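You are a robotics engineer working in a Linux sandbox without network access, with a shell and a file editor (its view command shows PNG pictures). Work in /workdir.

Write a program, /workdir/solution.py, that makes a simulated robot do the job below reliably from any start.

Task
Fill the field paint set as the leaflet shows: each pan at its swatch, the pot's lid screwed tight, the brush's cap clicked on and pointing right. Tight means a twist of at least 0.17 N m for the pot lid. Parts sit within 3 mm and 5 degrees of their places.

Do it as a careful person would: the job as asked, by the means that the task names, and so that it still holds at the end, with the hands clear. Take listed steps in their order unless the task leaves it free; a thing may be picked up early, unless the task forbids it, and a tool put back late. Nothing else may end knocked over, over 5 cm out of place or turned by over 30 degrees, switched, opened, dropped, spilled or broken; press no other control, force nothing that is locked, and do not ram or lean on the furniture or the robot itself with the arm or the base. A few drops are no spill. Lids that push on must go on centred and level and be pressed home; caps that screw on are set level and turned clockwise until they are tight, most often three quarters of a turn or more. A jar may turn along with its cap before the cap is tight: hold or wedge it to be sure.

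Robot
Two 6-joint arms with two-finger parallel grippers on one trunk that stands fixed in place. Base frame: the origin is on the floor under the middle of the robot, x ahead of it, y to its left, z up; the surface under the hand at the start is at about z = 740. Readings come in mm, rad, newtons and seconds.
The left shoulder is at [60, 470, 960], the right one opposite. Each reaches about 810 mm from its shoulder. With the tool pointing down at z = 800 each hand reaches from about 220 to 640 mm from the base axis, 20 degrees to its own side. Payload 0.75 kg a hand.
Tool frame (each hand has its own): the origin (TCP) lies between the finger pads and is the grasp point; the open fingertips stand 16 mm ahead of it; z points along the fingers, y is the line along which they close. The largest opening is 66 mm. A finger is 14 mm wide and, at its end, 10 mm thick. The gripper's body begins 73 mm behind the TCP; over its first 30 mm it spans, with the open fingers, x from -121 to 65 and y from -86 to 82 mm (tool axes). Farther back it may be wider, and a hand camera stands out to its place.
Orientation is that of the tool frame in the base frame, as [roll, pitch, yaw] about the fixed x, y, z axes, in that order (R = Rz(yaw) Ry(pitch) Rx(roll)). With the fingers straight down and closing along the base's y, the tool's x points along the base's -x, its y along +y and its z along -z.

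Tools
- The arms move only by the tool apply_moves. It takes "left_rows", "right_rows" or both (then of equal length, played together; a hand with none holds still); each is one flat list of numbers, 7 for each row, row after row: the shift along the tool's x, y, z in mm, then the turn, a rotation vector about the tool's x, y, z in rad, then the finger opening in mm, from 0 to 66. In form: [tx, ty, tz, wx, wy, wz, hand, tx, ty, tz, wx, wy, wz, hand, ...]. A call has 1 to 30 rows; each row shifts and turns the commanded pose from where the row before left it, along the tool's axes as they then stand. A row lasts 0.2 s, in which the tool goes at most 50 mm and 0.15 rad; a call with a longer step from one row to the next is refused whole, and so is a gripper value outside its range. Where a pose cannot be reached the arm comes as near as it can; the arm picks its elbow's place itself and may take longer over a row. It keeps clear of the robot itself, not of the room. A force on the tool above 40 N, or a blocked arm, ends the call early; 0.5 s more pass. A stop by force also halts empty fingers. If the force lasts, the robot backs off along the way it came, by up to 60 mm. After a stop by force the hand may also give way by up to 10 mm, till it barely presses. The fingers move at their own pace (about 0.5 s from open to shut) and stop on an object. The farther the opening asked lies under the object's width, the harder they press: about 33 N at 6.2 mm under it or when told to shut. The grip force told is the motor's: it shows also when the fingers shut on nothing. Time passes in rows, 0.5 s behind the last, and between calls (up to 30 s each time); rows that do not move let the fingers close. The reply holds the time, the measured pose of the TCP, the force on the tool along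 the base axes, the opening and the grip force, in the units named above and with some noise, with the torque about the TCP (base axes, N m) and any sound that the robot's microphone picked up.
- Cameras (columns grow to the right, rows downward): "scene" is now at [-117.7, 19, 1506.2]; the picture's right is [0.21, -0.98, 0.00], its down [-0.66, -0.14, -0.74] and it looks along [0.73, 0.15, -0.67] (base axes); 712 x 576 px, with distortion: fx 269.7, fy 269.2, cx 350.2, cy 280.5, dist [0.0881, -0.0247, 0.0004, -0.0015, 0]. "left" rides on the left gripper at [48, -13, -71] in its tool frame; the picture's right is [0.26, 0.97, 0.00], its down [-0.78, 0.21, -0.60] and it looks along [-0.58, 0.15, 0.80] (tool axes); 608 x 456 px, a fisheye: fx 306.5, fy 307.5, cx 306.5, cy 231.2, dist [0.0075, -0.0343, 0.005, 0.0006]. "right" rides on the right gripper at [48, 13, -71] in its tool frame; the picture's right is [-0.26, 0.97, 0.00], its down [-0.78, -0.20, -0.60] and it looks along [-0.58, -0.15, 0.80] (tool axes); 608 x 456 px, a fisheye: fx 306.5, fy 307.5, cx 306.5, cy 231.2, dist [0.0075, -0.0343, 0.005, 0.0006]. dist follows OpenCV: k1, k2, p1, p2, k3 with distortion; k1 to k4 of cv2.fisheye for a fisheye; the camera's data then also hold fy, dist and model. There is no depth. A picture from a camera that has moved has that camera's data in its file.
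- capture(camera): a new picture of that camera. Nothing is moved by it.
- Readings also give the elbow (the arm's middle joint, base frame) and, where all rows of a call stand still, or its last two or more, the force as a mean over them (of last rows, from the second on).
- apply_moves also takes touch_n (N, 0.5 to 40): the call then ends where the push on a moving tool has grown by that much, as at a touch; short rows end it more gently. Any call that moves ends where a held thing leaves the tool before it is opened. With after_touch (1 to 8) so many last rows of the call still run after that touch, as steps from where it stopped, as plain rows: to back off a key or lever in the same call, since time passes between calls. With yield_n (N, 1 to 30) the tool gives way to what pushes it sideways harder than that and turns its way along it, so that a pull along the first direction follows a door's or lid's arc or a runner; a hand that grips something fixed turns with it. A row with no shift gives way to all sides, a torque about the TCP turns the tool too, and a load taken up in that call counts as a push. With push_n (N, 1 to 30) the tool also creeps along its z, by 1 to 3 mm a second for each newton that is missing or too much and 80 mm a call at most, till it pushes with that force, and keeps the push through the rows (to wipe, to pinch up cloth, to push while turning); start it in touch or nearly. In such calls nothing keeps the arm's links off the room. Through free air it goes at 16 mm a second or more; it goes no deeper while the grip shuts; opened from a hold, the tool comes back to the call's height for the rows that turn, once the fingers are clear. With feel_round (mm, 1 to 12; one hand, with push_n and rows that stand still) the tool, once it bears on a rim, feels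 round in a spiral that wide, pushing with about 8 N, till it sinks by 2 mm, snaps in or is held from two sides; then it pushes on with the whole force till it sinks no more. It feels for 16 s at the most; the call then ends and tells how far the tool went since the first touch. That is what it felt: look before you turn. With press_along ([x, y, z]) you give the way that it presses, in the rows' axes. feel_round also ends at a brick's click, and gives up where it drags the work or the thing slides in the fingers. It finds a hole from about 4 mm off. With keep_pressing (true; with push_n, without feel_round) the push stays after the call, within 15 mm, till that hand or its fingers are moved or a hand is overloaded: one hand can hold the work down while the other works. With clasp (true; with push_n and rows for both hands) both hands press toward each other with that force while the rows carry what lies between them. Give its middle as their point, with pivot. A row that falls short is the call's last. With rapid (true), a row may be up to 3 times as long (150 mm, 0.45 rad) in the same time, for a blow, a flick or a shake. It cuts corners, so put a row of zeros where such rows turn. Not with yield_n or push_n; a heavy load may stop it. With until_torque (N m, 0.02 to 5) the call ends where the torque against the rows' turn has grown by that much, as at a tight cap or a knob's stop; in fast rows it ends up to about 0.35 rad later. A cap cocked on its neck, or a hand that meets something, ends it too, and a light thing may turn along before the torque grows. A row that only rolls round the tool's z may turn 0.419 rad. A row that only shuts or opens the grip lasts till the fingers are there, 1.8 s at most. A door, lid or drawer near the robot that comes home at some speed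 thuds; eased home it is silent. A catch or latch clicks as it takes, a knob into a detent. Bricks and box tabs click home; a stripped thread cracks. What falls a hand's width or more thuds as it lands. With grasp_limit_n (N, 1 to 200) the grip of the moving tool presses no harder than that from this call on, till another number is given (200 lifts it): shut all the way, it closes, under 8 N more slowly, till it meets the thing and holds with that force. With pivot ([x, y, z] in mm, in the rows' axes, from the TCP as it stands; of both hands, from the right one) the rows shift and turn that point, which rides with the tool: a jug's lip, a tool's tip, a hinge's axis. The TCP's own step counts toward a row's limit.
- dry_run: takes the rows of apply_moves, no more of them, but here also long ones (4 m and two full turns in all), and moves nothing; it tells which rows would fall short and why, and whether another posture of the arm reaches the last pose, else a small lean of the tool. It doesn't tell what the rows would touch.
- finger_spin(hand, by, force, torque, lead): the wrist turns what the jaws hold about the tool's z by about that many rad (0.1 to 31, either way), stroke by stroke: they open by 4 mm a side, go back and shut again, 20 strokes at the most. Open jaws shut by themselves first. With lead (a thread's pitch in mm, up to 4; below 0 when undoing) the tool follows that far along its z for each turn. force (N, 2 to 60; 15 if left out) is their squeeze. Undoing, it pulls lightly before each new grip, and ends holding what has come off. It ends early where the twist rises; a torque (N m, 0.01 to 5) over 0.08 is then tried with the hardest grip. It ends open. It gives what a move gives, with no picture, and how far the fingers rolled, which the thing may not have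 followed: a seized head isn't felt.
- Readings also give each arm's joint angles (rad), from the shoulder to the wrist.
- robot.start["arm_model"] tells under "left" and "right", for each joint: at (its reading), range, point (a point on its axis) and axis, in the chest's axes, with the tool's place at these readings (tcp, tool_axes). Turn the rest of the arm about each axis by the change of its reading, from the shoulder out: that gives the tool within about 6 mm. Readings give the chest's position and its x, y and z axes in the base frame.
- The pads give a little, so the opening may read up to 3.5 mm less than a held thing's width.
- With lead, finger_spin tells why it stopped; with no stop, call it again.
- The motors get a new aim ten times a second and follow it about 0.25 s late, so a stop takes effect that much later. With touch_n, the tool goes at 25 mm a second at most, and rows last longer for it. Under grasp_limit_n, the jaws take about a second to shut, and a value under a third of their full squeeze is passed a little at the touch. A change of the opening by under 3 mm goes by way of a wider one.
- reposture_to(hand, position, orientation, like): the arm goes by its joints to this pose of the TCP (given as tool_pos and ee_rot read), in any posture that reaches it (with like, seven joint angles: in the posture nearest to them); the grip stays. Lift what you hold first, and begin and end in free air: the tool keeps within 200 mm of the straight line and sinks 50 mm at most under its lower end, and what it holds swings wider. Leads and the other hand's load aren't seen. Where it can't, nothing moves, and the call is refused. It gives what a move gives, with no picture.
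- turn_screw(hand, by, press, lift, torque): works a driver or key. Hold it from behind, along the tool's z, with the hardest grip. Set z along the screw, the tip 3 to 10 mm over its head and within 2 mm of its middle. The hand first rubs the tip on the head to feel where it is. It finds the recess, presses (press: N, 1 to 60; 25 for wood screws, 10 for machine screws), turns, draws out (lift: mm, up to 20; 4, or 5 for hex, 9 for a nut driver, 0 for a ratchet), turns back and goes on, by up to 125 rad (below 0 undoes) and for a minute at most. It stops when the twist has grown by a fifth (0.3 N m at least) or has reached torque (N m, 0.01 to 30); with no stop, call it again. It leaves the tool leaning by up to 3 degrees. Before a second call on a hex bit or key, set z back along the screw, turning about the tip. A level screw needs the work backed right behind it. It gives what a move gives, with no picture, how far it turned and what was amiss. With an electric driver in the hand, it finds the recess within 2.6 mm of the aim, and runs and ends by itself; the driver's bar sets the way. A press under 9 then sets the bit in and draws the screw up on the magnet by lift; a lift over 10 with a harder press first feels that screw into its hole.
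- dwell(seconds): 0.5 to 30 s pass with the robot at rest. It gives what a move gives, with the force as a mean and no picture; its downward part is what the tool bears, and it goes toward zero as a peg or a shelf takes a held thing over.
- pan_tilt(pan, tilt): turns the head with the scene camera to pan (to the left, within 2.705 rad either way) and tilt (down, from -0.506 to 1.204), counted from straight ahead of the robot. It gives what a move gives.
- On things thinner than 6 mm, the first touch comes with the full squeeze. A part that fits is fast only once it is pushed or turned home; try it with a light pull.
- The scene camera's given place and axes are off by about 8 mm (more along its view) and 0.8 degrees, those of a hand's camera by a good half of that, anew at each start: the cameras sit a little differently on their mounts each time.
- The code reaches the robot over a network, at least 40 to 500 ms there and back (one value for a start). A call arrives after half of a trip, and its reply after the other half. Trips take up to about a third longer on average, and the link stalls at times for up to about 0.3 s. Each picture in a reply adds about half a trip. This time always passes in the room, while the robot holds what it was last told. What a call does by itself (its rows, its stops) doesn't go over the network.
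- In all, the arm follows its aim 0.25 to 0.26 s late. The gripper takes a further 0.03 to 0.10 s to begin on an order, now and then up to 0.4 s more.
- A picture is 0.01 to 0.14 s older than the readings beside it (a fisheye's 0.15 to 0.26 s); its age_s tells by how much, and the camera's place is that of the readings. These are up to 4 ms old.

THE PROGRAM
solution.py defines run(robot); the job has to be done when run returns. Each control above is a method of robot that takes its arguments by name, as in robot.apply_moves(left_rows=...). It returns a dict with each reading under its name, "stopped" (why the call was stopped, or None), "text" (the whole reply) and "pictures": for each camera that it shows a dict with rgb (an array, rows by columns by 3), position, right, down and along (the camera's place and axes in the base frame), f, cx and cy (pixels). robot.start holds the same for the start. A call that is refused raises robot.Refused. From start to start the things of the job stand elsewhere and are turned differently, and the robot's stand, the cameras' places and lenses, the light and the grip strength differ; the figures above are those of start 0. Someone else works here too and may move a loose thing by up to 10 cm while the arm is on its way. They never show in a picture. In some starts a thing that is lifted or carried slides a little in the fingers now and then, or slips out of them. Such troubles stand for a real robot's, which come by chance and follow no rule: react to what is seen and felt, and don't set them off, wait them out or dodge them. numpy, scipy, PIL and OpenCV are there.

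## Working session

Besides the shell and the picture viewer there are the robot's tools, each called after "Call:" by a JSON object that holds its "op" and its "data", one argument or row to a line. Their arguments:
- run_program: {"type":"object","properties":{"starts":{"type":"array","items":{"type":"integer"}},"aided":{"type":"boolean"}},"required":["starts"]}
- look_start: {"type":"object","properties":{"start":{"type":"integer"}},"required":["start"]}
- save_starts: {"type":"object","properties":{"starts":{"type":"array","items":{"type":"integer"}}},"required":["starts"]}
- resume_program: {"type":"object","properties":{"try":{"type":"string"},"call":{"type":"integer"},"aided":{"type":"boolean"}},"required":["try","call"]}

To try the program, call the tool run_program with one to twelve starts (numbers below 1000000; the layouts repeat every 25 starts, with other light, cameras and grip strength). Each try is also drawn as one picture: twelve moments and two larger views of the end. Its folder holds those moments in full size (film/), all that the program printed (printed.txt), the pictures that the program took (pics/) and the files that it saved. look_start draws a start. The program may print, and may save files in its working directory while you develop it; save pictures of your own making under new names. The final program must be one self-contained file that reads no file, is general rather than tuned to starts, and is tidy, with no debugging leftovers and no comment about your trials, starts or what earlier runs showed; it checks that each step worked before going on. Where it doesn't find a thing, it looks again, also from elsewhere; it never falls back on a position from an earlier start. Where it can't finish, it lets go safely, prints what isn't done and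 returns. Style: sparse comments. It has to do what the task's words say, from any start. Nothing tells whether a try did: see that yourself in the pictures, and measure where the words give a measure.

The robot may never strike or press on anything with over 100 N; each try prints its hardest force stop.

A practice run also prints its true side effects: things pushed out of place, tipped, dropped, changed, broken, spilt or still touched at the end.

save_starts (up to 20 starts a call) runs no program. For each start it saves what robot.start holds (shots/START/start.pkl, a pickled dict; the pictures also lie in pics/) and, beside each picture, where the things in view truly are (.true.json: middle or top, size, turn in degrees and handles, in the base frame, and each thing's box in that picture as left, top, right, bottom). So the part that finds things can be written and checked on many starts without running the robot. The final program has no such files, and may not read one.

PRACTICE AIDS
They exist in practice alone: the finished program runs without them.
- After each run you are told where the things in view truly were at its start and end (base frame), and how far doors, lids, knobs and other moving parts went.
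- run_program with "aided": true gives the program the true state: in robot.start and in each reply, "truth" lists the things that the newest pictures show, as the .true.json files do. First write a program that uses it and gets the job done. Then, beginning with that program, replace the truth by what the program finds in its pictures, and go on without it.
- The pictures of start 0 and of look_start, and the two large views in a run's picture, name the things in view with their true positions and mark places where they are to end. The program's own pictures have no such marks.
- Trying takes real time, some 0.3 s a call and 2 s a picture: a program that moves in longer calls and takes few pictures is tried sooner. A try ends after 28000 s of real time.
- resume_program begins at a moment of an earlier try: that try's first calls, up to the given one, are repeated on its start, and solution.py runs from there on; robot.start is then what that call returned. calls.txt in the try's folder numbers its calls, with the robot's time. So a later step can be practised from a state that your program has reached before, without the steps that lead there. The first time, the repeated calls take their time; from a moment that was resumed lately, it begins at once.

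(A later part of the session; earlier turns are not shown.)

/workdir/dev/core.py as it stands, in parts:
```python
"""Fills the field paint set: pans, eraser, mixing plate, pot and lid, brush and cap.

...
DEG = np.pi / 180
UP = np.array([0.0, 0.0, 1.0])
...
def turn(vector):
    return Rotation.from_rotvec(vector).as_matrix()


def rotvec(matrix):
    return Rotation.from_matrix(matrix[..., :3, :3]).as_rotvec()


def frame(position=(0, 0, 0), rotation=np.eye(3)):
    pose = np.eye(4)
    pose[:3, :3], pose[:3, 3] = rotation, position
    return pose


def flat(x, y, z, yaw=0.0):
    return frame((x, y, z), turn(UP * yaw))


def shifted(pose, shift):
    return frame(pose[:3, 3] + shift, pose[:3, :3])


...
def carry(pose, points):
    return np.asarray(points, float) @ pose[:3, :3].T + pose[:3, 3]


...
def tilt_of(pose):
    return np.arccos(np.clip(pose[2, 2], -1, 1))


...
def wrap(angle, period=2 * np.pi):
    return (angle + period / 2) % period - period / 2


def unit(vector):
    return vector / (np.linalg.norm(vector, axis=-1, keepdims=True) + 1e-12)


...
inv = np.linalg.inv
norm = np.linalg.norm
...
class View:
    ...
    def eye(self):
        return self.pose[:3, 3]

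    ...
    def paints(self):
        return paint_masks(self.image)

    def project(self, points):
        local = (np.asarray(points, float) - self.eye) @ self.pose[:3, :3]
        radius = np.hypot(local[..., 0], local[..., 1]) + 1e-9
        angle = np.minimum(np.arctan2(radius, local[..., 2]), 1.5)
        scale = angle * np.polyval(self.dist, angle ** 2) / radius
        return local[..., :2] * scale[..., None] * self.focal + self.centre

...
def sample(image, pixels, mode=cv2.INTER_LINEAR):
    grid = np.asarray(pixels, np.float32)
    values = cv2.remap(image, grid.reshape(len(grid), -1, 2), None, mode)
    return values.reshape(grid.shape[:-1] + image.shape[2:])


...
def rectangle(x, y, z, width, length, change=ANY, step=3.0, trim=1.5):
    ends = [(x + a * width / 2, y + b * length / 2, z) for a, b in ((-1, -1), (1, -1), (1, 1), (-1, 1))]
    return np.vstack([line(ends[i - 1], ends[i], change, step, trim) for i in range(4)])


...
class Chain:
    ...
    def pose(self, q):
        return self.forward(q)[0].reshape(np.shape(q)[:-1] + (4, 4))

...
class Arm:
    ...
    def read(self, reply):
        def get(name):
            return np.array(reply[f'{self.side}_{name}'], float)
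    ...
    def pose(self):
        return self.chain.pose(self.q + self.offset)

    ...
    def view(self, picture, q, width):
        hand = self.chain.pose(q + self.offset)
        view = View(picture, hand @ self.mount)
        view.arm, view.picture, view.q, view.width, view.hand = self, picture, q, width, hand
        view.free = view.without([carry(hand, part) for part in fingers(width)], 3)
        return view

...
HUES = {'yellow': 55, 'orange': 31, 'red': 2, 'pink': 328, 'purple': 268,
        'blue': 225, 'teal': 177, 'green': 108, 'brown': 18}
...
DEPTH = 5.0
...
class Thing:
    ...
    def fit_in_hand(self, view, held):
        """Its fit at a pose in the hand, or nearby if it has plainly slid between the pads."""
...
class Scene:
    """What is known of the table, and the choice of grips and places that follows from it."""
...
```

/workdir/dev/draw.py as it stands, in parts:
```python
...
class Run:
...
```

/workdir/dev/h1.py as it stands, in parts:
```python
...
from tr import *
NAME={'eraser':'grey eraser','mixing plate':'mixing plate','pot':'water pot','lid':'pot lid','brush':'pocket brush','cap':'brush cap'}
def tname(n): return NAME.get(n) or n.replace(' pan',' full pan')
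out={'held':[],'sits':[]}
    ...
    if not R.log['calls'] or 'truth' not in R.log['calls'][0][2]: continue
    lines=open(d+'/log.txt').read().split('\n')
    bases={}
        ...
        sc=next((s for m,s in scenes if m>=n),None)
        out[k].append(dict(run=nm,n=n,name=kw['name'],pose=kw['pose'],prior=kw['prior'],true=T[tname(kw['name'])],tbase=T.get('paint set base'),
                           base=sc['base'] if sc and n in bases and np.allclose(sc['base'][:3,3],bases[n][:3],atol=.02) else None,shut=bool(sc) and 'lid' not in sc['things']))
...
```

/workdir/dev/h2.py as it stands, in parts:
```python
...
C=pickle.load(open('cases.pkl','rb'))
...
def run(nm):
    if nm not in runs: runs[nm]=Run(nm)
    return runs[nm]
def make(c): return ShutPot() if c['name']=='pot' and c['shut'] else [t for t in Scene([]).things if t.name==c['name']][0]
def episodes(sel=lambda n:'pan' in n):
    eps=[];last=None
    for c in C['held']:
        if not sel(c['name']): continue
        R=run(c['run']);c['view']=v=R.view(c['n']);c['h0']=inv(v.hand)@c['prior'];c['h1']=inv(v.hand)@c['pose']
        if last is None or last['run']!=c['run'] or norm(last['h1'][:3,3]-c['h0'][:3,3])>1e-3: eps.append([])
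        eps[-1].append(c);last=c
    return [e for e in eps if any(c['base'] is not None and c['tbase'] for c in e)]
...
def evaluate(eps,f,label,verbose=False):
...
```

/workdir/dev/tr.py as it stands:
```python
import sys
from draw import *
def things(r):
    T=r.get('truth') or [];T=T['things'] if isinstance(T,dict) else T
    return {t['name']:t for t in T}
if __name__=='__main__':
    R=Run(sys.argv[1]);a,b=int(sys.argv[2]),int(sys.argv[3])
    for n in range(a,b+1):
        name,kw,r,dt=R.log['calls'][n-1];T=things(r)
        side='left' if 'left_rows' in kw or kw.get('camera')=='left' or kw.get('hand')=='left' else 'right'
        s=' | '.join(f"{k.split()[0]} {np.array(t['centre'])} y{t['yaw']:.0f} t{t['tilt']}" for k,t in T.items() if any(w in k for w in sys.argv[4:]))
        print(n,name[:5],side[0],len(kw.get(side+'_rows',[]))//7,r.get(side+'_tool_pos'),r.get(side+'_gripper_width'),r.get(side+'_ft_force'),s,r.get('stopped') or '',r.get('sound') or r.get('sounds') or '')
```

```bash
cd /workdir/dev; cat > h3.py <<'EOF'
from h2 import *
eps=episodes()
def marks(th,shrink,alpha,z=6.5):
    lack = 1.1 - cv2.cvtColor(np.float32([[(HUES[th.colour], 0.85, 0.85)]]), cv2.COLOR_HSV2RGB)[0, 0]
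    return rectangle(0,0,z,17.05-shrink,28.05-shrink,lack/lack.sum()-alpha/3,step=1.5)
def free(shrink,alpha,faint,spread,z=6.5):
    def f(th,v,h,c):
        th.marks=marks(th,shrink,alpha if th.colour!='brown' else 0,z);th.faint=faint
        fit=th.fit(v,v.hand@ep_h0(c),spread,(9,6,4,3,2,2));return inv(v.hand)@fit.pose,fit.share
    return f
H0={id(c):ep[0]['h0'] for ep in eps for c in ep}
def ep_h0(c): return H0[id(c)]
for alpha,faint in ((0,12),(0.6,7),(1,5)):
  for shrink in (0,0.4,0.8):
    evaluate(eps,free(shrink,alpha,faint,(2,2,2,.004,.004,.004)),f'free a{alpha} s{shrink}')
EOF
export OMP_NUM_THREADS=1 OPENBLAS_NUM_THREADS=1; timeout 550 python h3.py
```

```text
free a0 s0 63 mean [ 0.87  0.01 -0.18  1.22] sd [1.21 0.81 0.59 0.6 ] max [3.45 1.69 1.71 2.48] share 0.88 min 0.62
free a0 s0.4 63 mean [-0.48  0.03 -0.27  1.16] sd [1.25 0.8  0.6  0.69] max [3.73 1.66 1.79 3.56] share 0.85 min 0.59
free a0 s0.8 63 mean [-1.82  0.03 -0.37  1.63] sd [1.34 0.79 0.61 0.9 ] max [5.49 1.63 1.94 4.83] share 0.82 min 0.60
free a0.6 s0 63 mean [ 1.24  0.04 -0.18  1.27] sd [1.17 0.79 0.59 0.64] max [3.77 1.56 1.71 2.72] share 0.89 min 0.62
free a0.6 s0.4 63 mean [-0.16  0.04 -0.27  1.12] sd [1.23 0.79 0.6  0.65] max [3.28 1.54 1.79 3.2 ] share 0.87 min 0.67
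free a0.6 s0.8 63 mean [-1.56  0.05 -0.37  1.53] sd [1.29 0.78 0.61 0.85] max [5.01 1.53 1.94 4.46] share 0.85 min 0.67
free a1 s0 63 mean [ 2.87  0.02 -0.16  2.  ] sd [1.42 0.81 0.59 1.01] max [5.36 1.67 1.71 4.16] share 0.73 min 0.00
free a1 s0.4 63 mean [ 1.56  0.02 -0.24  1.34] sd [1.2  0.81 0.6  0.79] max [3.97 1.68 1.79 3.25] share 0.72 min 0.00
free a1 s0.8 63 mean [ 0.17  0.01 -0.32  1.09] sd [1.13 0.81 0.6  0.6 ] max [3.96 1.68 1.94 2.72] share 0.71 min 0.00
```

```bash
cd /workdir/dev; cat > h4.py <<'EOF'
from h2 import *
def keep(th,v,held,c):
    prior=v.hand@held
    best=still=th.fit(v,prior,(0.15,0.15,0.15,0.004,0.004,0.004),(9,6,4,3,2,2))
    ray=unit(still.pose[:3,3]-v.eye)
    still.pose=shifted(still.pose,ray*((prior-still.pose)[:3,3]@ray))
    jaw=np.abs(held[1,:3])
    for slide in ((0,0,0),(4,0,0),(-4,0,0),(0,0,4),(0,0,-4),(4,0,6),(-4,0,6)):
        if best.share>0.82: break
        fit=th.fit(v,v.hand@shifted(held,slide),np.r_[2-1.5*jaw,0.02+0.06*jaw],(10,7,4,3,2,2))
        moved=norm(np.cross(ray,(fit.pose-prior)[:3,3]))>2 or norm(rotvec(inv(prior)@fit.pose))>0.1
        if moved: best=max(best,fit,key=lambda f:f.quality+0.12*(f is still))
    if best is not still: print('     slid',c['run'],c['n'],c['name'],(inv(v.hand)@best.pose-held)[:3,3],rotvec(inv(prior)@best.pose)/DEG,'%.2f %.2f'%(still.share,best.share))
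    return inv(v.hand)@best.pose,best.share
for name in ('pan','eraser','plate','pot','lid','brush','cap'):
    eps=episodes(lambda n:name in n);print(name)
    evaluate(eps,lambda th,v,h,c:(h,1),' prior')
    evaluate(eps,current,' current')
    evaluate(eps,keep,' keep',3)
EOF
export OMP_NUM_THREADS=1 OPENBLAS_NUM_THREADS=1; timeout 550 python h4.py
```

```text
pan
 prior 63 mean [ 0.24 -0.01 -0.37  1.18] sd [0.99 0.81 0.85 0.57] max [2.94 1.71 2.27 2.29] share 1.00 min 1.00
 current 63 mean [ 1.35  0.03 -0.01  1.44] sd [1.23 0.79 0.6  0.71] max [4.6  1.62 1.47 3.14] share 0.91 min 0.65
     slid 023_start0 214 teal pan [-1.28  0.15  0.16] [ 0.1   5.91 -0.05] 0.63 0.97
     slid 023_start16 336 brown pan [-0.61 -0.03  0.06] [-0.29 -6.67  0.14] 0.68 0.97
    023_start8 67 yellow pan [-2.94 -0.52  1.38  1.72] 0.32 lean 24
 keep 63 mean [ 0.26 -0.01 -0.13  1.1 ] sd [1.01 0.83 0.61 0.52] max [2.94 1.75 1.38 2.47] share 0.83 min 0.32
eraser
 prior 6 mean [0.54 0.2  0.07 0.63] sd [0.68 0.44 0.43 0.38] max [1.45 0.75 0.8  1.27] share 1.00 min 1.00
 current 6 mean [-0.17  0.18 -0.16  0.6 ] sd [0.4  0.46 0.22 0.22] max [0.76 0.86 0.46 1.02] share 0.98 min 0.94
     slid 023_start3 258 eraser [ 0.39  0.2  -0.52] [ 0.45 -7.83 -0.03] 0.68 0.85
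     slid 023_start3 261 eraser [ 0.46 -0.09 -0.15] [-0.09  8.84 -0.06] 0.66 0.98
     slid 023_start8 251 eraser [4.76 0.14 1.7 ] [-0.17 16.14 -0.21] 0.27 0.55
    023_start8 251 eraser [ 0.82  0.09 -3.99  3.44] 0.55 lean 0
     slid 023_start8 268 eraser [ 4.92 -0.58 -6.17] [ 0.09  9.93 -0.07] 0.71 0.75
    023_start8 268 eraser [-8.11 -0.49 -1.7   3.95] 0.75 lean 6
 keep 6 mean [-0.99 -0.07 -1.06  1.59] sd [3.26 0.38 1.43 1.51] max [8.11 0.53 3.99 3.95] share 0.81 min 0.55
plate
 prior 9 mean [-0.16 -0.39  0.08  0.92] sd [0.52 0.74 0.48 0.35] max [0.84 1.39 0.87 1.4 ] share 1.00 min 1.00
 current 9 mean [-0.08 -0.36  0.22  0.85] sd [0.41 0.74 0.26 0.31] max [0.67 1.26 0.64 1.36] share 0.79 min 0.73
 keep 9 mean [-0.16 -0.37  0.22  0.86] sd [0.52 0.74 0.26 0.33] max [0.85 1.26 0.64 1.37] share 0.79 min 0.72
pot
 prior 16 mean [-0.14 -0.36  0.68  1.01] sd [0.66 0.66 0.64 0.58] max [1.47 1.75 1.69 2.03] share 1.00 min 1.00
 current 16 mean [-0.99 -0.31  0.64  0.82] sd [0.81 0.62 0.53 0.47] max [2.03 1.44 1.47 1.79] share 0.84 min 0.72
     slid 021_start0 124 pot [-3.63  0.17  1.22] [  0.87 -14.24   0.2 ] 0.45 0.64
    021_start0 124 pot [ 3.37 -0.1   2.94  4.04] 0.64 lean 14
     slid 021_start4 126 pot [-1.43 -0.36 -0.02] [-2.08 -8.47 -0.74] 0.41 0.79
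    021_start4 141 pot [ 1.41 -2.06  1.8   3.08] 0.75 lean 9
     slid 023_start8 360 pot [-2.35 -0.35  0.6 ] [ -1.64 -10.86   0.12] 0.47 0.68
     slid 023_start8 370 pot [ 3.22  0.39 -2.06] [ 1.83 11.78 -0.46] 0.64 0.91
     slid 023_start8 396 pot [-2.75 -0.42  1.17] [ -1.77 -12.31  -0.03] 0.55 0.77
    023_start8 396 pot [ 2.69 -0.03  3.38  4.18] 0.77 lean 12
 keep 16 mean [ 0.11 -0.39  1.01  1.44] sd [1.33 0.68 1.   1.2 ] max [3.37 2.06 3.38 4.18] share 0.78 min 0.56
lid
 prior 6 mean [ 0.69 -0.52  0.86  1.34] sd [0.27 0.61 0.65 0.65] max [1.12 1.52 2.13 2.24] share 1.00 min 1.00
 current 6 mean [ 0.14 -0.68  1.06  1.31] sd [0.4  0.6  0.7  0.76] max [0.63 1.65 2.45 2.36] share 0.89 min 0.79
     slid 023_start3 309 lid [-2.97 -0.84  1.55] [ 0.5   6.44 -0.09] 0.62 0.84
     slid 023_start3 311 lid [ 3.93  0.76 -2.19] [-0.39 -7.74 -0.18] 0.53 0.98
 keep 6 mean [ 0.52 -0.69  1.06  1.47] sd [0.51 0.59 0.7  0.8 ] max [1.13 1.64 2.44 2.53] share 0.86 min 0.77
brush
 prior 9 mean [ 0.75 -0.24  0.65  1.64] sd [1.59 0.3  1.45 1.33] max [3.71 0.64 3.21 4.92] share 1.00 min 1.00
 current 9 mean [ 0.04 -0.25  1.54  1.81] sd [1.36 0.36 1.81 1.66] max [2.86 0.79 5.9  6.11] share 0.81 min 0.69
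     slid 021_start3 142 brush [-2.02 -0.22 -1.09] [0.18 2.15 0.12] 0.78 0.87
     slid 021_start4 159 brush [-2.01  0.26 -0.98] [-0.02 -2.67  0.98] 0.48 0.76
    021_start4 161 brush [ 2.91 -0.46  5.9   6.16] 0.69 lean 26
     slid 023_start13 328 brush [-1.55 -0.18 -2.16] [-0.02  2.79  0.4 ] 0.64 0.86
     slid 023_start8 413 brush [-0.94 -0.38 -2.72] [0.03 2.73 0.39] 0.44 0.76
 keep 9 mean [ 0.67 -0.22  1.56  2.09] sd [1.29 0.37 1.82 1.54] max [2.91 0.77 5.9  6.16] share 0.77 min 0.65
cap
 prior 19 mean [-0.35  0.44  0.27  1.33] sd [1.38 0.85 0.69 0.52] max [3.08 1.69 1.57 2.52] share 1.00 min 1.00
 current 19 mean [-0.32  0.46  0.48  1.31] sd [1.34 0.84 0.54 0.48] max [2.44 1.69 1.41 2.1 ] share 0.87 min 0.71
     slid 021_start3 408 cap [-1.46  0.22  1.74] [-0.06  6.71 -1.95] 0.63 0.83
     slid 023_start3 604 cap [-2.65 -0.04 -0.63] [0.13 2.38 0.6 ] 0.51 0.64
     slid 023_start3 606 cap [ 2.75 -0.1  -1.99] [ 0.11 -3.42 -0.59] 0.68 0.86
    023_start3 625 cap [-2.86 -0.71  0.85  1.87] 0.85 lean 24
    023_start8 451 cap [ 3.08  0.54 -0.53  2.61] 0.36 lean 24
 keep 19 mean [-0.37  0.42  0.46  1.32] sd [1.44 0.82 0.61 0.58] max [3.08 1.69 1.41 2.61] share 0.82 min 0.36
```

```bash
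cd /workdir/dev; cat > h5.py <<'EOF'
from h2 import *
def keep(th,v,held,c):
    fit=th.fit_in_hand(v,held)
    ray=unit(fit.pose[:3,3]-v.eye);back=(v.hand@held-fit.pose)[:3,3]
    if norm(np.cross(ray,back))<2.2: fit.pose=shifted(fit.pose,ray*(back@ray))
    else: print('     slid',c['run'],c['n'],c['name'],back,norm(np.cross(ray,back)))
    return inv(v.hand)@fit.pose,fit.share
evaluate(episodes(),keep,' keep',2.5)
cs=[c for c in C['sits'] if 'pan' in c['name'] and c['base'] is not None]
for c in cs: c['view']=run(c['run']).view(c['n'])
bad=[c for c in cs if c['true']['tilt']>2 or c['true']['centre'][2]>771]
print(len(cs),[(c['run'][4:],c['n'],c['name'],c['true']['tilt']) for c in bad])
for alpha,faint in ((0,12),(0,8),(0.5,6),(0.75,5),(0.75,3.5)):
    G=[];B=[]
    for c in cs:
        th=make(c);lack=1.1-cv2.cvtColor(np.float32([[(HUES[th.colour],0.85,0.85)]]),cv2.COLOR_HSV2RGB)[0,0]
        th.marks=rectangle(0,0,6.5,17.05,28.05,lack/lack.sum()-alpha/3*(th.colour!='brown'),step=1.5);th.faint=faint if th.colour!='brown' else 12
        v=c['view'];f=th.fit(v,c['base']@th.seat,(1,1,1,.02,.02,.04),(6,4,3,2,2));off=inv(c['base']@th.seat)@f.pose
        inner=sample(v.paints[th.colour].astype(np.uint8),v.project(carry(f.pose,rectangle(0,0,6.5,13,24,step=1.5)[:,:3])),cv2.INTER_NEAREST).mean()
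        r=(round(float(f.share),2),round(float(norm(off[:3,3])),1),round(float(tilt_of(off)/DEG),1),round(float(inner),2),c['run'][9:],c['n'],th.colour)
        if f.seen>.4: (B if any(c is b for b in bad) else G).append(r)
    print(alpha,faint,'\n  good',sorted(G)[:7],'\n   maxoff',sorted(G,key=lambda r:-r[1])[:2],sorted(G,key=lambda r:-r[2])[:2],'\n   inner',sorted(G,key=lambda r:r[3])[:3],'\n  bad',B)
EOF
export OMP_NUM_THREADS=1 OPENBLAS_NUM_THREADS=1; timeout 550 python h5.py | tr -d "'"
```

```text
    023_start13 66 yellow pan [-2.72 -1.38  0.52  2.14] 0.97 lean 12
    023_start16 314 brown pan [ 2.52 -1.21  0.26  2.47] 0.98 lean 24
    023_start8 67 yellow pan [-2.97 -0.4  -0.37  2.66] 0.85 lean 24
 keep 63 mean [ 0.24  0.03 -0.05  1.09] sd [1.   0.81 0.57 0.54] max [2.97 1.68 1.32 2.66] share 0.91 min 0.68
81 [(start0, 63, yellow pan, 11), (start13, 56, yellow pan, 10), (start16, 321, brown pan, 19), (start3, 174, teal pan, 0), (start8, 128, pink pan, 10)]
0 12 
  good [(0.48, 1.1, 0.4, 0.7, 0, 587, yellow), (0.63, 1.5, 1.3, 1.0, 0, 590, yellow), (0.65, 0.6, 2.1, 0.96, 0, 601, yellow), (0.7, 1.5, 2.2, 1.0, 0, 584, yellow), (0.72, 1.6, 1.8, 1.0, 0, 584, red), (0.82, 1.4, 4.0, 1.0, 0, 593, yellow), (0.85, 1.4, 1.5, 1.0, 0, 584, pink)] 
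   maxoff [(1.0, 1.7, 0.7, 1.0, 0, 116, red), (1.0, 1.7, 1.9, 1.0, 0, 584, orange)] [(0.82, 1.4, 4.0, 1.0, 0, 593, yellow), (1.0, 1.6, 3.0, 1.0, 0, 587, red)] 
   inner [(1.0, 0.3, 0.1, 0.5, 3, 250, brown), (0.48, 1.1, 0.4, 0.7, 0, 587, yellow), (0.93, 1.2, 2.6, 0.72, 0, 584, brown)] 
  bad [(0.9, 2.0, 1.8, 0.78, 0, 63, yellow), (0.8, 1.4, 1.8, 1.0, 13, 56, yellow), (0.45, 0.5, 0.6, 0.3, 16, 321, brown), (0.93, 3.7, 2.2, 1.0, 3, 174, teal), (0.87, 2.0, 1.3, 1.0, 8, 128, pink)]
0 8 
  good [(0.48, 1.1, 0.3, 0.7, 0, 587, yellow), (0.62, 0.6, 2.2, 0.96, 0, 601, yellow), (0.67, 1.6, 1.5, 1.0, 0, 590, yellow), (0.68, 1.5, 2.2, 1.0, 0, 584, yellow), (0.72, 1.6, 1.8, 1.0, 0, 584, red), (0.8, 1.4, 4.0, 1.0, 0, 593, yellow), (0.88, 1.4, 2.4, 1.0, 0, 584, teal)] 
   maxoff [(1.0, 1.7, 0.7, 1.0, 0, 116, red), (1.0, 1.7, 1.9, 1.0, 0, 584, orange)] [(0.8, 1.4, 4.0, 1.0, 0, 593, yellow), (1.0, 1.6, 3.0, 1.0, 0, 587, red)] 
   inner [(1.0, 0.3, 0.1, 0.5, 3, 250, brown), (0.48, 1.1, 0.3, 0.7, 0, 587, yellow), (0.93, 1.2, 2.6, 0.72, 0, 584, brown)] 
  bad [(0.88, 2.0, 1.8, 0.78, 0, 63, yellow), (0.98, 2.1, 4.0, 1.0, 13, 56, yellow), (0.45, 0.5, 0.6, 0.3, 16, 321, brown), (0.93, 3.7, 2.2, 1.0, 3, 174, teal), (0.87, 2.0, 1.3, 1.0, 8, 128, pink)]
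0.5 6 
  good [(0.55, 1.1, 3.4, 1.0, 0, 587, yellow), (0.67, 1.0, 3.1, 1.0, 0, 601, yellow), (0.72, 1.6, 1.8, 1.0, 0, 584, red), (0.73, 1.7, 1.6, 1.0, 0, 590, yellow), (0.82, 1.5, 2.2, 1.0, 0, 584, yellow), (0.9, 1.3, 2.5, 1.0, 0, 584, green), (0.92, 1.4, 2.4, 1.0, 0, 584, teal)] 
   maxoff [(1.0, 1.9, 0.8, 1.0, 0, 116, red), (1.0, 1.7, 1.0, 1.0, 0, 207, blue)] [(0.98, 1.5, 4.1, 1.0, 0, 593, yellow), (0.55, 1.1, 3.4, 1.0, 0, 587, yellow)] 
   inner [(1.0, 0.3, 0.1, 0.5, 3, 250, brown), (0.93, 1.2, 2.6, 0.72, 0, 584, brown), (1.0, 0.8, 1.7, 1.0, 0, 85, orange)] 
  bad [(0.88, 1.8, 1.8, 0.78, 0, 63, yellow), (0.95, 2.1, 4.4, 1.0, 13, 56, yellow), (0.45, 0.5, 0.6, 0.3, 16, 321, brown), (0.93, 3.7, 2.2, 1.0, 3, 174, teal), (0.88, 1.9, 1.3, 1.0, 8, 128, pink)]
0.75 5 
  good [(0.72, 1.2, 3.5, 1.0, 0, 587, yellow), (0.73, 1.6, 1.8, 1.0, 0, 584, red), (0.82, 1.7, 1.6, 1.0, 0, 590, yellow), (0.85, 1.5, 2.2, 1.0, 0, 584, yellow), (0.9, 1.3, 2.5, 1.0, 0, 584, green), (0.93, 1.2, 2.6, 0.72, 0, 584, brown), (0.95, 1.4, 2.4, 1.0, 0, 584, teal)] 
   maxoff [(1.0, 2.1, 1.0, 1.0, 0, 116, red), (1.0, 1.8, 1.1, 1.0, 0, 207, blue)] [(1.0, 1.5, 4.0, 1.0, 0, 593, yellow), (1.0, 1.3, 3.7, 1.0, 0, 601, yellow)] 
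   inner [(1.0, 0.3, 0.1, 0.5, 3, 250, brown), (0.93, 1.2, 2.6, 0.72, 0, 584, brown), (1.0, 1.1, 1.9, 1.0, 0, 85, orange)] 
  bad [(0.85, 1.6, 1.9, 0.78, 0, 63, yellow), (0.82, 1.0, 1.5, 1.0, 13, 56, yellow), (0.45, 0.5, 0.6, 0.3, 16, 321, brown), (0.97, 3.6, 2.1, 1.0, 3, 174, teal), (0.9, 1.7, 1.3, 1.0, 8, 128, pink)]
0.75 3.5 
  good [(0.72, 1.2, 3.5, 1.0, 0, 587, yellow), (0.73, 1.6, 1.8, 1.0, 0, 584, red), (0.82, 1.7, 1.6, 1.0, 0, 590, yellow), (0.85, 1.5, 2.2, 1.0, 0, 584, yellow), (0.92, 1.3, 2.5, 1.0, 0, 584, green), (0.93, 1.2, 2.6, 0.72, 0, 584, brown), (0.93, 1.4, 2.4, 1.0, 0, 584, teal)] 
   maxoff [(1.0, 2.1, 1.0, 1.0, 0, 116, red), (1.0, 1.8, 1.1, 1.0, 0, 207, blue)] [(1.0, 1.5, 4.0, 1.0, 0, 593, yellow), (0.98, 1.3, 3.7, 1.0, 0, 601, yellow)] 
   inner [(1.0, 0.3, 0.1, 0.5, 3, 250, brown), (0.93, 1.2, 2.6, 0.72, 0, 584, brown), (1.0, 1.1, 1.9, 1.0, 0, 85, orange)] 
  bad [(0.85, 1.6, 1.9, 0.78, 0, 63, yellow), (0.82, 1.0, 1.5, 1.0, 13, 56, yellow), (0.45, 0.5, 0.6, 0.3, 16, 321, brown), (0.97, 3.6, 2.1, 1.0, 3, 174, teal), (0.9, 1.7, 1.3, 1.0, 8, 128, pink)]
```

```bash
cd /workdir/dev; cat > h6.py <<'EOF'
from h2 import *
def perched(th):
    out=[]
    for way in ((1,0,0),(-1,0,0),(0,1,0),(0,-1,0)):
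        way=np.array(way,float);L=th.size@abs(way)
        low=-way*L/2-UP*th.size[2]/2
        rot=turn(np.cross(way,UP)*np.arcsin(DEPTH/(L-1.5)))
        out.append(frame(low+way*2.2-rot@low,rot))
    return out
for sel in ('pan','eraser','plate'):
  cs=[c for c in C['sits'] if sel in c['name'] and c['base'] is not None]
  for c in cs: c['view']=run(c['run']).view(c['n'])
  bad=[c for c in cs if c['true']['tilt']>2 or c['true']['centre'][2]>771]
  for alpha,faint,sp in ((0,12,1),(0.75,5,1),(0.75,5,.5),(0.5,6,.5)) if sel=='pan' else ((0,0,1),(0,0,.5)):
    G=[];B=[];O=[]
    for c in cs:
        th=make(c)
        if sel=='pan':
            lack=1.1-cv2.cvtColor(np.float32([[(HUES[th.colour],0.85,0.85)]]),cv2.COLOR_HSV2RGB)[0,0]
            th.marks=rectangle(0,0,6.5,17.05,28.05,lack/lack.sum()-alpha/3*(th.colour!='brown'),step=1.5);th.faint=faint if th.colour!='brown' else 12
        v=c['view'];seat=c['base']@th.seat
        fs=[th.fit(v,seat@p,(sp,sp,sp,.015,.015,.03),(5,4,3,2,2)) for p in [np.eye(4)]+perched(th)]
        f=fs[0];off=inv(seat)@f.pose
        d=f.quality-max(g.quality for g in fs[1:])
        r=(round(float(d),2),round(float(f.share),2),round(float(norm(off[:3,3])),1),c['run'][9:],c['n'],c['name'][:3])
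        if f.seen>.4: (B if any(c is b for b in bad) else G).append(r);O.append(off[:3,3])
    print(sel,alpha,faint,sp,'off',np.mean(O,0),'\n  good',sorted(G)[:7],'median',np.median([g[0] for g in G]),'\n  bad',B)
EOF
export OMP_NUM_THREADS=1 OPENBLAS_NUM_THREADS=1; timeout 550 python h6.py | tr -d "'"
```

```text
pan 0 12 1 off [-0.01  0.12 -0.6 ] 
  good [(-0.32, 0.6, 1.5, 0, 590, yel), (-0.29, 0.58, 1.0, 8, 463, yel), (-0.26, 0.53, 1.4, 0, 584, yel), (-0.2, 1.0, 1.7, 0, 584, pur), (-0.19, 0.87, 1.5, 0, 584, pin), (-0.16, 0.97, 1.5, 0, 584, blu), (-0.14, 0.53, 1.1, 0, 593, yel)] median 0.21 
  bad [(-0.18, 0.88, 2.1, 0, 63, yel), (-0.32, 0.77, 1.5, 13, 56, yel), (-0.39, 0.47, 0.5, 16, 321, bro), (0.2, 0.97, 4.1, 3, 174, tea), (-0.17, 0.87, 2.0, 8, 128, pin)]
pan 0.75 5 1 off [ 0.    0.14 -0.88] 
  good [(-0.32, 0.83, 1.7, 0, 590, yel), (-0.23, 0.35, 1.1, 0, 587, yel), (-0.23, 0.75, 1.6, 0, 584, red), (-0.23, 0.8, 1.5, 0, 584, yel), (-0.21, 1.0, 1.7, 0, 584, pur), (-0.18, 1.0, 1.6, 0, 584, pin), (-0.15, 0.98, 1.5, 0, 584, blu)] median 0.22 
  bad [(-0.21, 0.85, 1.6, 0, 63, yel), (-0.28, 0.82, 1.1, 13, 56, yel), (-0.39, 0.47, 0.5, 16, 321, bro), (0.21, 0.97, 3.9, 3, 174, tea), (-0.17, 0.87, 1.6, 8, 128, pin)]
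pan 0.75 5 0.5 off [ 0.04  0.05 -0.39] 
  good [(-0.34, 0.53, 0.4, 0, 590, yel), (-0.27, 0.52, 0.4, 0, 584, yel), (-0.26, 0.67, 0.5, 0, 584, pur), (-0.22, 0.47, 0.3, 0, 587, yel), (-0.21, 0.78, 0.4, 0, 584, pin), (-0.21, 0.82, 0.4, 0, 584, blu), (-0.2, 0.68, 0.4, 0, 584, red)] median 0.255 
  bad [(-0.03, 0.87, 1.3, 0, 63, yel), (-0.28, 0.8, 0.7, 13, 56, yel), (-0.38, 0.47, 0.5, 16, 321, bro), (0.02, 0.82, 1.0, 3, 174, tea), (-0.21, 0.82, 0.9, 8, 128, pin)]
pan 0.5 6 0.5 off [ 0.03  0.05 -0.31] 
  good [(-0.35, 0.52, 0.4, 0, 590, yel), (-0.29, 0.37, 0.3, 0, 584, yel), (-0.27, 0.62, 0.3, 8, 463, yel), (-0.26, 0.68, 0.5, 0, 584, pur), (-0.21, 0.73, 0.4, 0, 584, pin), (-0.21, 0.82, 0.4, 0, 584, blu), (-0.2, 0.57, 0.3, 0, 601, yel)] median 0.255 
  bad [(-0.22, 0.92, 1.3, 0, 63, yel), (-0.33, 0.75, 0.8, 13, 56, yel), (-0.38, 0.47, 0.5, 16, 321, bro), (0.02, 0.82, 0.9, 3, 174, tea), (-0.23, 0.82, 0.9, 8, 128, pin)]
eraser 0 0 1 off [ 0.18 -0.11 -0.01] 
  good [(0.02, 0.81, 0.7, 8, 463, era), (0.04, 0.82, 0.9, 0, 584, era), (0.04, 0.82, 1.3, 4, 289, era), (0.11, 0.96, 0.7, 3, 268, era), (0.12, 1.0, 0.8, 8, 275, era), (0.17, 0.99, 0.7, 13, 244, era), (0.18, 0.79, 0.7, 0, 306, era)] median 0.11 
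  bad [(-0.31, 0.78, 2.1, 8, 259, era)]
eraser 0 0 0.5 off [ 0.18 -0.07  0.04] 
  good [(0.05, 0.84, 0.8, 0, 584, era), (0.05, 0.96, 0.4, 3, 268, era), (0.07, 0.8, 0.4, 8, 463, era), (0.08, 0.8, 0.5, 4, 289, era), (0.23, 0.79, 0.6, 0, 306, era), (0.24, 1.0, 0.6, 8, 275, era), (0.25, 0.99, 0.6, 13, 244, era)] median 0.08 
  bad [(-0.37, 0.71, 1.3, 8, 259, era)]
plate 0 0 1 off [ 0.19 -0.08  0.76] 
  good [(0.0, 0.95, 0.7, 3, 285, mix), (-0.0, 0.97, 0.7, 4, 324, mix), (0.0, 1.0, 0.4, 8, 292, mix), (0.01, 0.94, 0.4, 8, 463, mix), (0.01, 0.98, 0.3, 0, 375, mix), (0.01, 0.99, 0.5, 13, 261, mix), (0.02, 0.98, 0.3, 0, 584, mix)] median 0.01 
  bad [(-0.0, 0.99, 2.6, 0, 323, mix), (-0.07, 0.98, 2.2, 0, 341, mix), (-0.0, 0.97, 2.7, 0, 359, mix)]
plate 0 0 0.5 off [ 0.2  -0.07  0.69] 
  good [(0.01, 0.95, 0.7, 3, 285, mix), (0.01, 0.99, 0.3, 0, 375, mix), (0.01, 0.99, 0.5, 13, 261, mix), (0.01, 1.0, 0.3, 8, 292, mix), (0.02, 0.97, 0.6, 4, 324, mix), (0.03, 0.94, 0.4, 8, 463, mix), (0.03, 0.98, 0.2, 0, 584, mix)] median 0.01 
  bad [(-0.01, 1.0, 2.5, 0, 323, mix), (-0.09, 0.96, 2.0, 0, 341, mix), (-0.01, 0.98, 2.5, 0, 359, mix)]
```

```bash
cd /workdir/dev; export OMP_NUM_THREADS=1 OPENBLAS_NUM_THREADS=1; cat > t21.py <<'EOF'
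from tr import *
# insertion traces relative to the true base: name, believed dips, true u v z tilt
NAME={'eraser':'grey eraser','mixing plate':'mixing plate','pot':'water pot','lid':'pot lid','brush':'pocket brush','cap':'brush cap'}
for a in sys.argv[1:]:
    nm,name,lo,hi=a.split(':');R=Run(nm);name=name.replace('_',' ');tn=NAME.get(name) or name.replace(' pan',' full pan')
    th=[t for t in Scene([]).things if t.name==name][0]
    L=open(R.dir+'/log.txt').read().split('\n')
    for n in range(int(lo),int(hi)+1):
        nme,kw,r,dt=R.log['calls'][n-1];T=things(r)
        if tn not in T: continue
        b=T['paint set base'];B=flat(*b['centre'][:2],769,b['yaw']*DEG)
        p=carry(inv(B),T[tn]['centre'])-th.seat[:3,3]
        print(n,nme[:3],p.round(1),'t',T[tn]['tilt'],'y',int(wrap(T[tn]['yaw']-b['yaw'],180)),b['centre'][:2],' '.join(l[10:].strip() for l in L if l[:3].strip()==str(n))[:110])
EOF
python t21.py 023_start0:mixing_plate:312:323 023_start0:mixing_plate:333:341 023_start0:mixing_plate:368:375 023_start3:teal_pan:165:174 023_start8:pink_pan:119:128 023_start8:eraser:249:259
```

```text
312 app [-258.2   -8.1  -18. ] t 7 y 44 [389.0, 83.0] width 47.10 48.00
313 app [-257.3   -7.1    7. ] t 8 y 44 [389.0, 83.0] 
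314 cap [-257.3   -7.1    7. ] t 8 y 44 [389.0, 83.0] held [-0.06  0.01 -0.14] [ 0.08 -0.05  0.04] 0.77 0.91 314
315 app [-2.3  1.7 30. ] t 5 y 0 [389.0, 83.0] 
316 cap [-2.3  1.7 30. ] t 5 y 0 [389.0, 83.0] held [ 0.    0.09 -0.11] [-0.04 -0.01 -0.08] 0.84 0.91 316 base [386.83  85.63 769.27] -94.07 0.06 0.75 409
317 app [ 0.8 -0.1 13. ] t 6 y 0 [389.0, 83.0] aim [-0.35  0.24  1.69] [0.04 0.16 0.01]
318 app [1.8 0.  5. ] t 5 y 0 [389.0, 83.0] dip [2.77 2.58 4.09] [ 0.8 -0.4  4.1] 4.97
319 app [0.7 1.9 5. ] t 5 y -1 [389.0, 83.0] dip [2.16 0.69 4.3 ] [-3.  -1.   4.5] 4.90
320 app [0.7 0.9 2. ] t 3 y 0 [389.0, 83.0] 
321 app [0.7 0.9 2. ] t 3 y 0 [389.0, 83.0] 
322 app [0.7 0.9 2. ] t 3 y 0 [389.0, 83.0] 
323 cap [0.7 0.9 2. ] t 3 y 0 [389.0, 83.0] base [387.16  85.74 769.61] -94.01 0.18 0.75 513 sits mixing plate [0.77 0.41 2.43] [ 0.22 -3.45  0.08] 1.00 1
333 app [ 2.2  0.  12. ] t 5 y 1 [390.0, 83.0] aim [ 1.66 -1.3   1.39] [-0.54 -0.21  0.11]
334 app [ 0.4 -2.1  8. ] t 5 y 1 [390.0, 83.0] aim [-0.86  1.63 -2.85] [0.28 0.08 0.02]
335 app [ 1.5 -3.  10. ] t 5 y 0 [390.0, 83.0] aim [-1.78  0.02 -1.08] [ 0.18  0.26 -0.13]
336 app [ 0.4 -2.1  5. ] t 5 y 0 [390.0, 83.0] dip [1.04 3.15 3.59] [-1.6  0.9  3.8] 6.49
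337 app [-0.7 -1.2  5. ] t 5 y 1 [390.0, 83.0] dip [0.39 1.75 3.8 ] [-1.6 -0.5  5.3] 6.33
338 app [ 0.3 -1.1  2. ] t 6 y 0 [390.0, 83.0] 
339 app [ 0.3 -1.1  2. ] t 6 y 0 [390.0, 83.0] 
340 app [ 0.3 -1.1  2. ] t 6 y 0 [390.0, 83.0] 
341 cap [ 0.3 -1.1  2. ] t 6 y 0 [390.0, 83.0] base [387.46  85.56 769.33] -94.15 0.38 0.73 506 sits mixing plate [-0.24 -0.41  2.27] [-4.69 -0.62 -0.04] 0.9
368 cap [ 0.3 -1.1 29. ] t 6 y 1 [390.0, 83.0] held [-0.   -0.01  0.16] [ 0.01 -0.48 -0.02] 0.73 0.91 368 base [387.34  85.53 769.38] -94.08 0.36 0.75 406
369 app [ 2.2  0.  12. ] t 5 y 1 [390.0, 83.0] aim [ 0.69 -0.44  1.25] [-0.49  0.07  0.2 ]
370 app [ 0.3 -1.1  5. ] t 5 y 0 [390.0, 83.0] dip [1.25 2.21 3.58] [ 0.9 -1.5  5.6] 6.95
371 app [-0.8 -0.2  4. ] t 5 y 0 [390.0, 83.0] dip [-0.06  1.21  5.24] [-2.5 -1.4  1.1] 5.34
372 app [ 0.3 -1.1  0. ] t 0 y 0 [390.0, 83.0] 
373 app [ 0.3 -1.1  0. ] t 0 y 0 [390.0, 83.0] 
374 app [ 0.3 -1.1  0. ] t 0 y 0 [390.0, 83.0] 
375 cap [ 0.3 -1.1  0. ] t 0 y 0 [390.0, 83.0] base [387.25  85.7  769.53] -94.19 0.24 0.74 505 sits mixing plate [-0.24 -0.18 -0.02] [ 0.25 -0.27  0.11] 0.9
165 cap [-181.9   72.6    9.5] t 1 y -90 [385.0, -21.0] held [-0.29  0.12  1.78] [ 0.39 -3.86  0.33] 0.95 1.00 165
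166 app [-3.5 -2.3 30.5] t 9 y 0 [385.0, -21.0] 
167 cap [-3.5 -2.3 30.5] t 9 y 0 [385.0, -21.0] held [-0.01 -0.03  0.03] [-0.05  0.22 -0.  ] 0.83 1.00 167 base [382.38 -20.79 769.07] -91.62 0.16 0.87 206
168 app [-2.6 -0.2 12.5] t 9 y 0 [385.0, -21.0] aim [0.38 1.01 0.65] [ 0.12 -0.1  -0.07]
169 app [-2.6  0.8  7.5] t 9 y 0 [385.0, -21.0] dip [2.04 3.64 2.35] [-4.4  5.   0.9] 8.12
170 app [-4.5 -3.3  7.5] t 9 y 0 [385.0, -21.0] dip [-0.26 -0.73  1.98] [ 5.5 -6.6 -0.6] 8.52
171 app [-3.5 -3.3  4.5] t 0 y -2 [385.0, -21.0] 
172 app [-3.5 -3.3  4.5] t 0 y -2 [385.0, -21.0] 
173 app [-3.5 -3.3  4.5] t 0 y -2 [385.0, -21.0] 
174 cap [-3.5 -3.3  4.5] t 0 y -2 [385.0, -21.0] base [383.09 -20.68 769.4 ] -91.74 0.25 0.81 249 sits teal pan [-1.48 -1.8   2.9 ] [ 1.41 -1.72 -0.21] 0.93 1.
119 cap [119.  126.   11.5] t 0 y 25 [340.0, -60.0] held [0.09 0.09 0.05] [ 0.02 -0.14 -0.02] 0.85 1.00 119
120 app [-1.  -1.  27.5] t 12 y 0 [340.0, -60.0] 
121 cap [-1.  -1.  27.5] t 12 y 0 [340.0, -60.0] held [-0.01 -0.09 -0.04] [-0.01 -0.14 -0.01] 0.92 1.00 121 base [341.95 -56.64 768.89] -89.57 0.27 0.91 339
122 app [ 0.   1.  10.5] t 12 y 0 [340.0, -60.0] aim [0.11 0.21 0.34] [ 0.11  0.19 -0.05]
123 app [-1.   1.   5.5] t 12 y 0 [340.0, -60.0] dip [1.48 2.87 2.43] [1.1 2.8 1.4] 6.29
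124 app [-1.   2.   4.5] t 12 y -1 [340.0, -60.0] dip [0.36 3.04 3.56] [-2.5 -7.8  4. ] 5.15
125 app [0.  1.  2.5] t 10 y 0 [340.0, -60.0] 
126 app [0.  1.  2.5] t 10 y 0 [340.0, -60.0] 
127 app [0.  1.  2.5] t 10 y 0 [340.0, -60.0] 
128 cap [0.  1.  2.5] t 10 y 0 [340.0, -60.0] base [341.94 -56.36 768.75] -89.62 0.27 0.95 420 sits pink pan [0.3 0.4 1.9] [1.27 0.23 2.28] 0.87 1.00 128 ==
249 cap [273.  56.   9.] t 22 y -46 [340.0, -60.0] held [ 1.79  0.11 -3.35] [-1.79  4.34  1.33] 0.75 0.80 249
250 app [ 2.  1. 26.] t 8 y 1 [340.0, -60.0] 
251 cap [ 2.  1. 26.] t 8 y 1 [340.0, -60.0] held [-0.08 -0.01  2.4 ] [ 0.95 -0.21 -1.72] 0.97 0.80 251 base [342.19 -56.   768.78] -89.51 0.22 0.90 447
252 app [-3.  1.  9.] t 9 y 0 [340.0, -60.0] aim [ 1.38  1.39 -0.38] [ 0.16 -0.39  0.  ]
253 app [-1. -1.  8.] t 9 y 0 [340.0, -60.0] aim [-0.34  0.27 -1.26] [0.03 0.06 0.08]
254 app [-1.  0.  5.] t 9 y 0 [340.0, -60.0] dip [2.05 2.29 2.6 ] [-0.1  0.6  3.8] 6.82
255 app [-1.  1.  5.] t 9 y 0 [340.0, -60.0] dip [2.13 1.26 2.94] [-1.7  1.5 10.5] 6.55
256 app [-1.  1.  2.] t 12 y 0 [340.0, -60.0] 
257 app [-0.  1.  2.] t 12 y 0 [340.0, -60.0] 
258 app [-0.  1.  2.] t 12 y 0 [340.0, -60.0] 
259 cap [-0.  1.  2.] t 12 y 0 [340.0, -60.0] base [342.17 -55.96 768.64] -89.56 0.22 0.85 601 sits eraser [0.57 0.47 2.28] [-0.08  1.9   0.22] 0.76 1.00 25
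```

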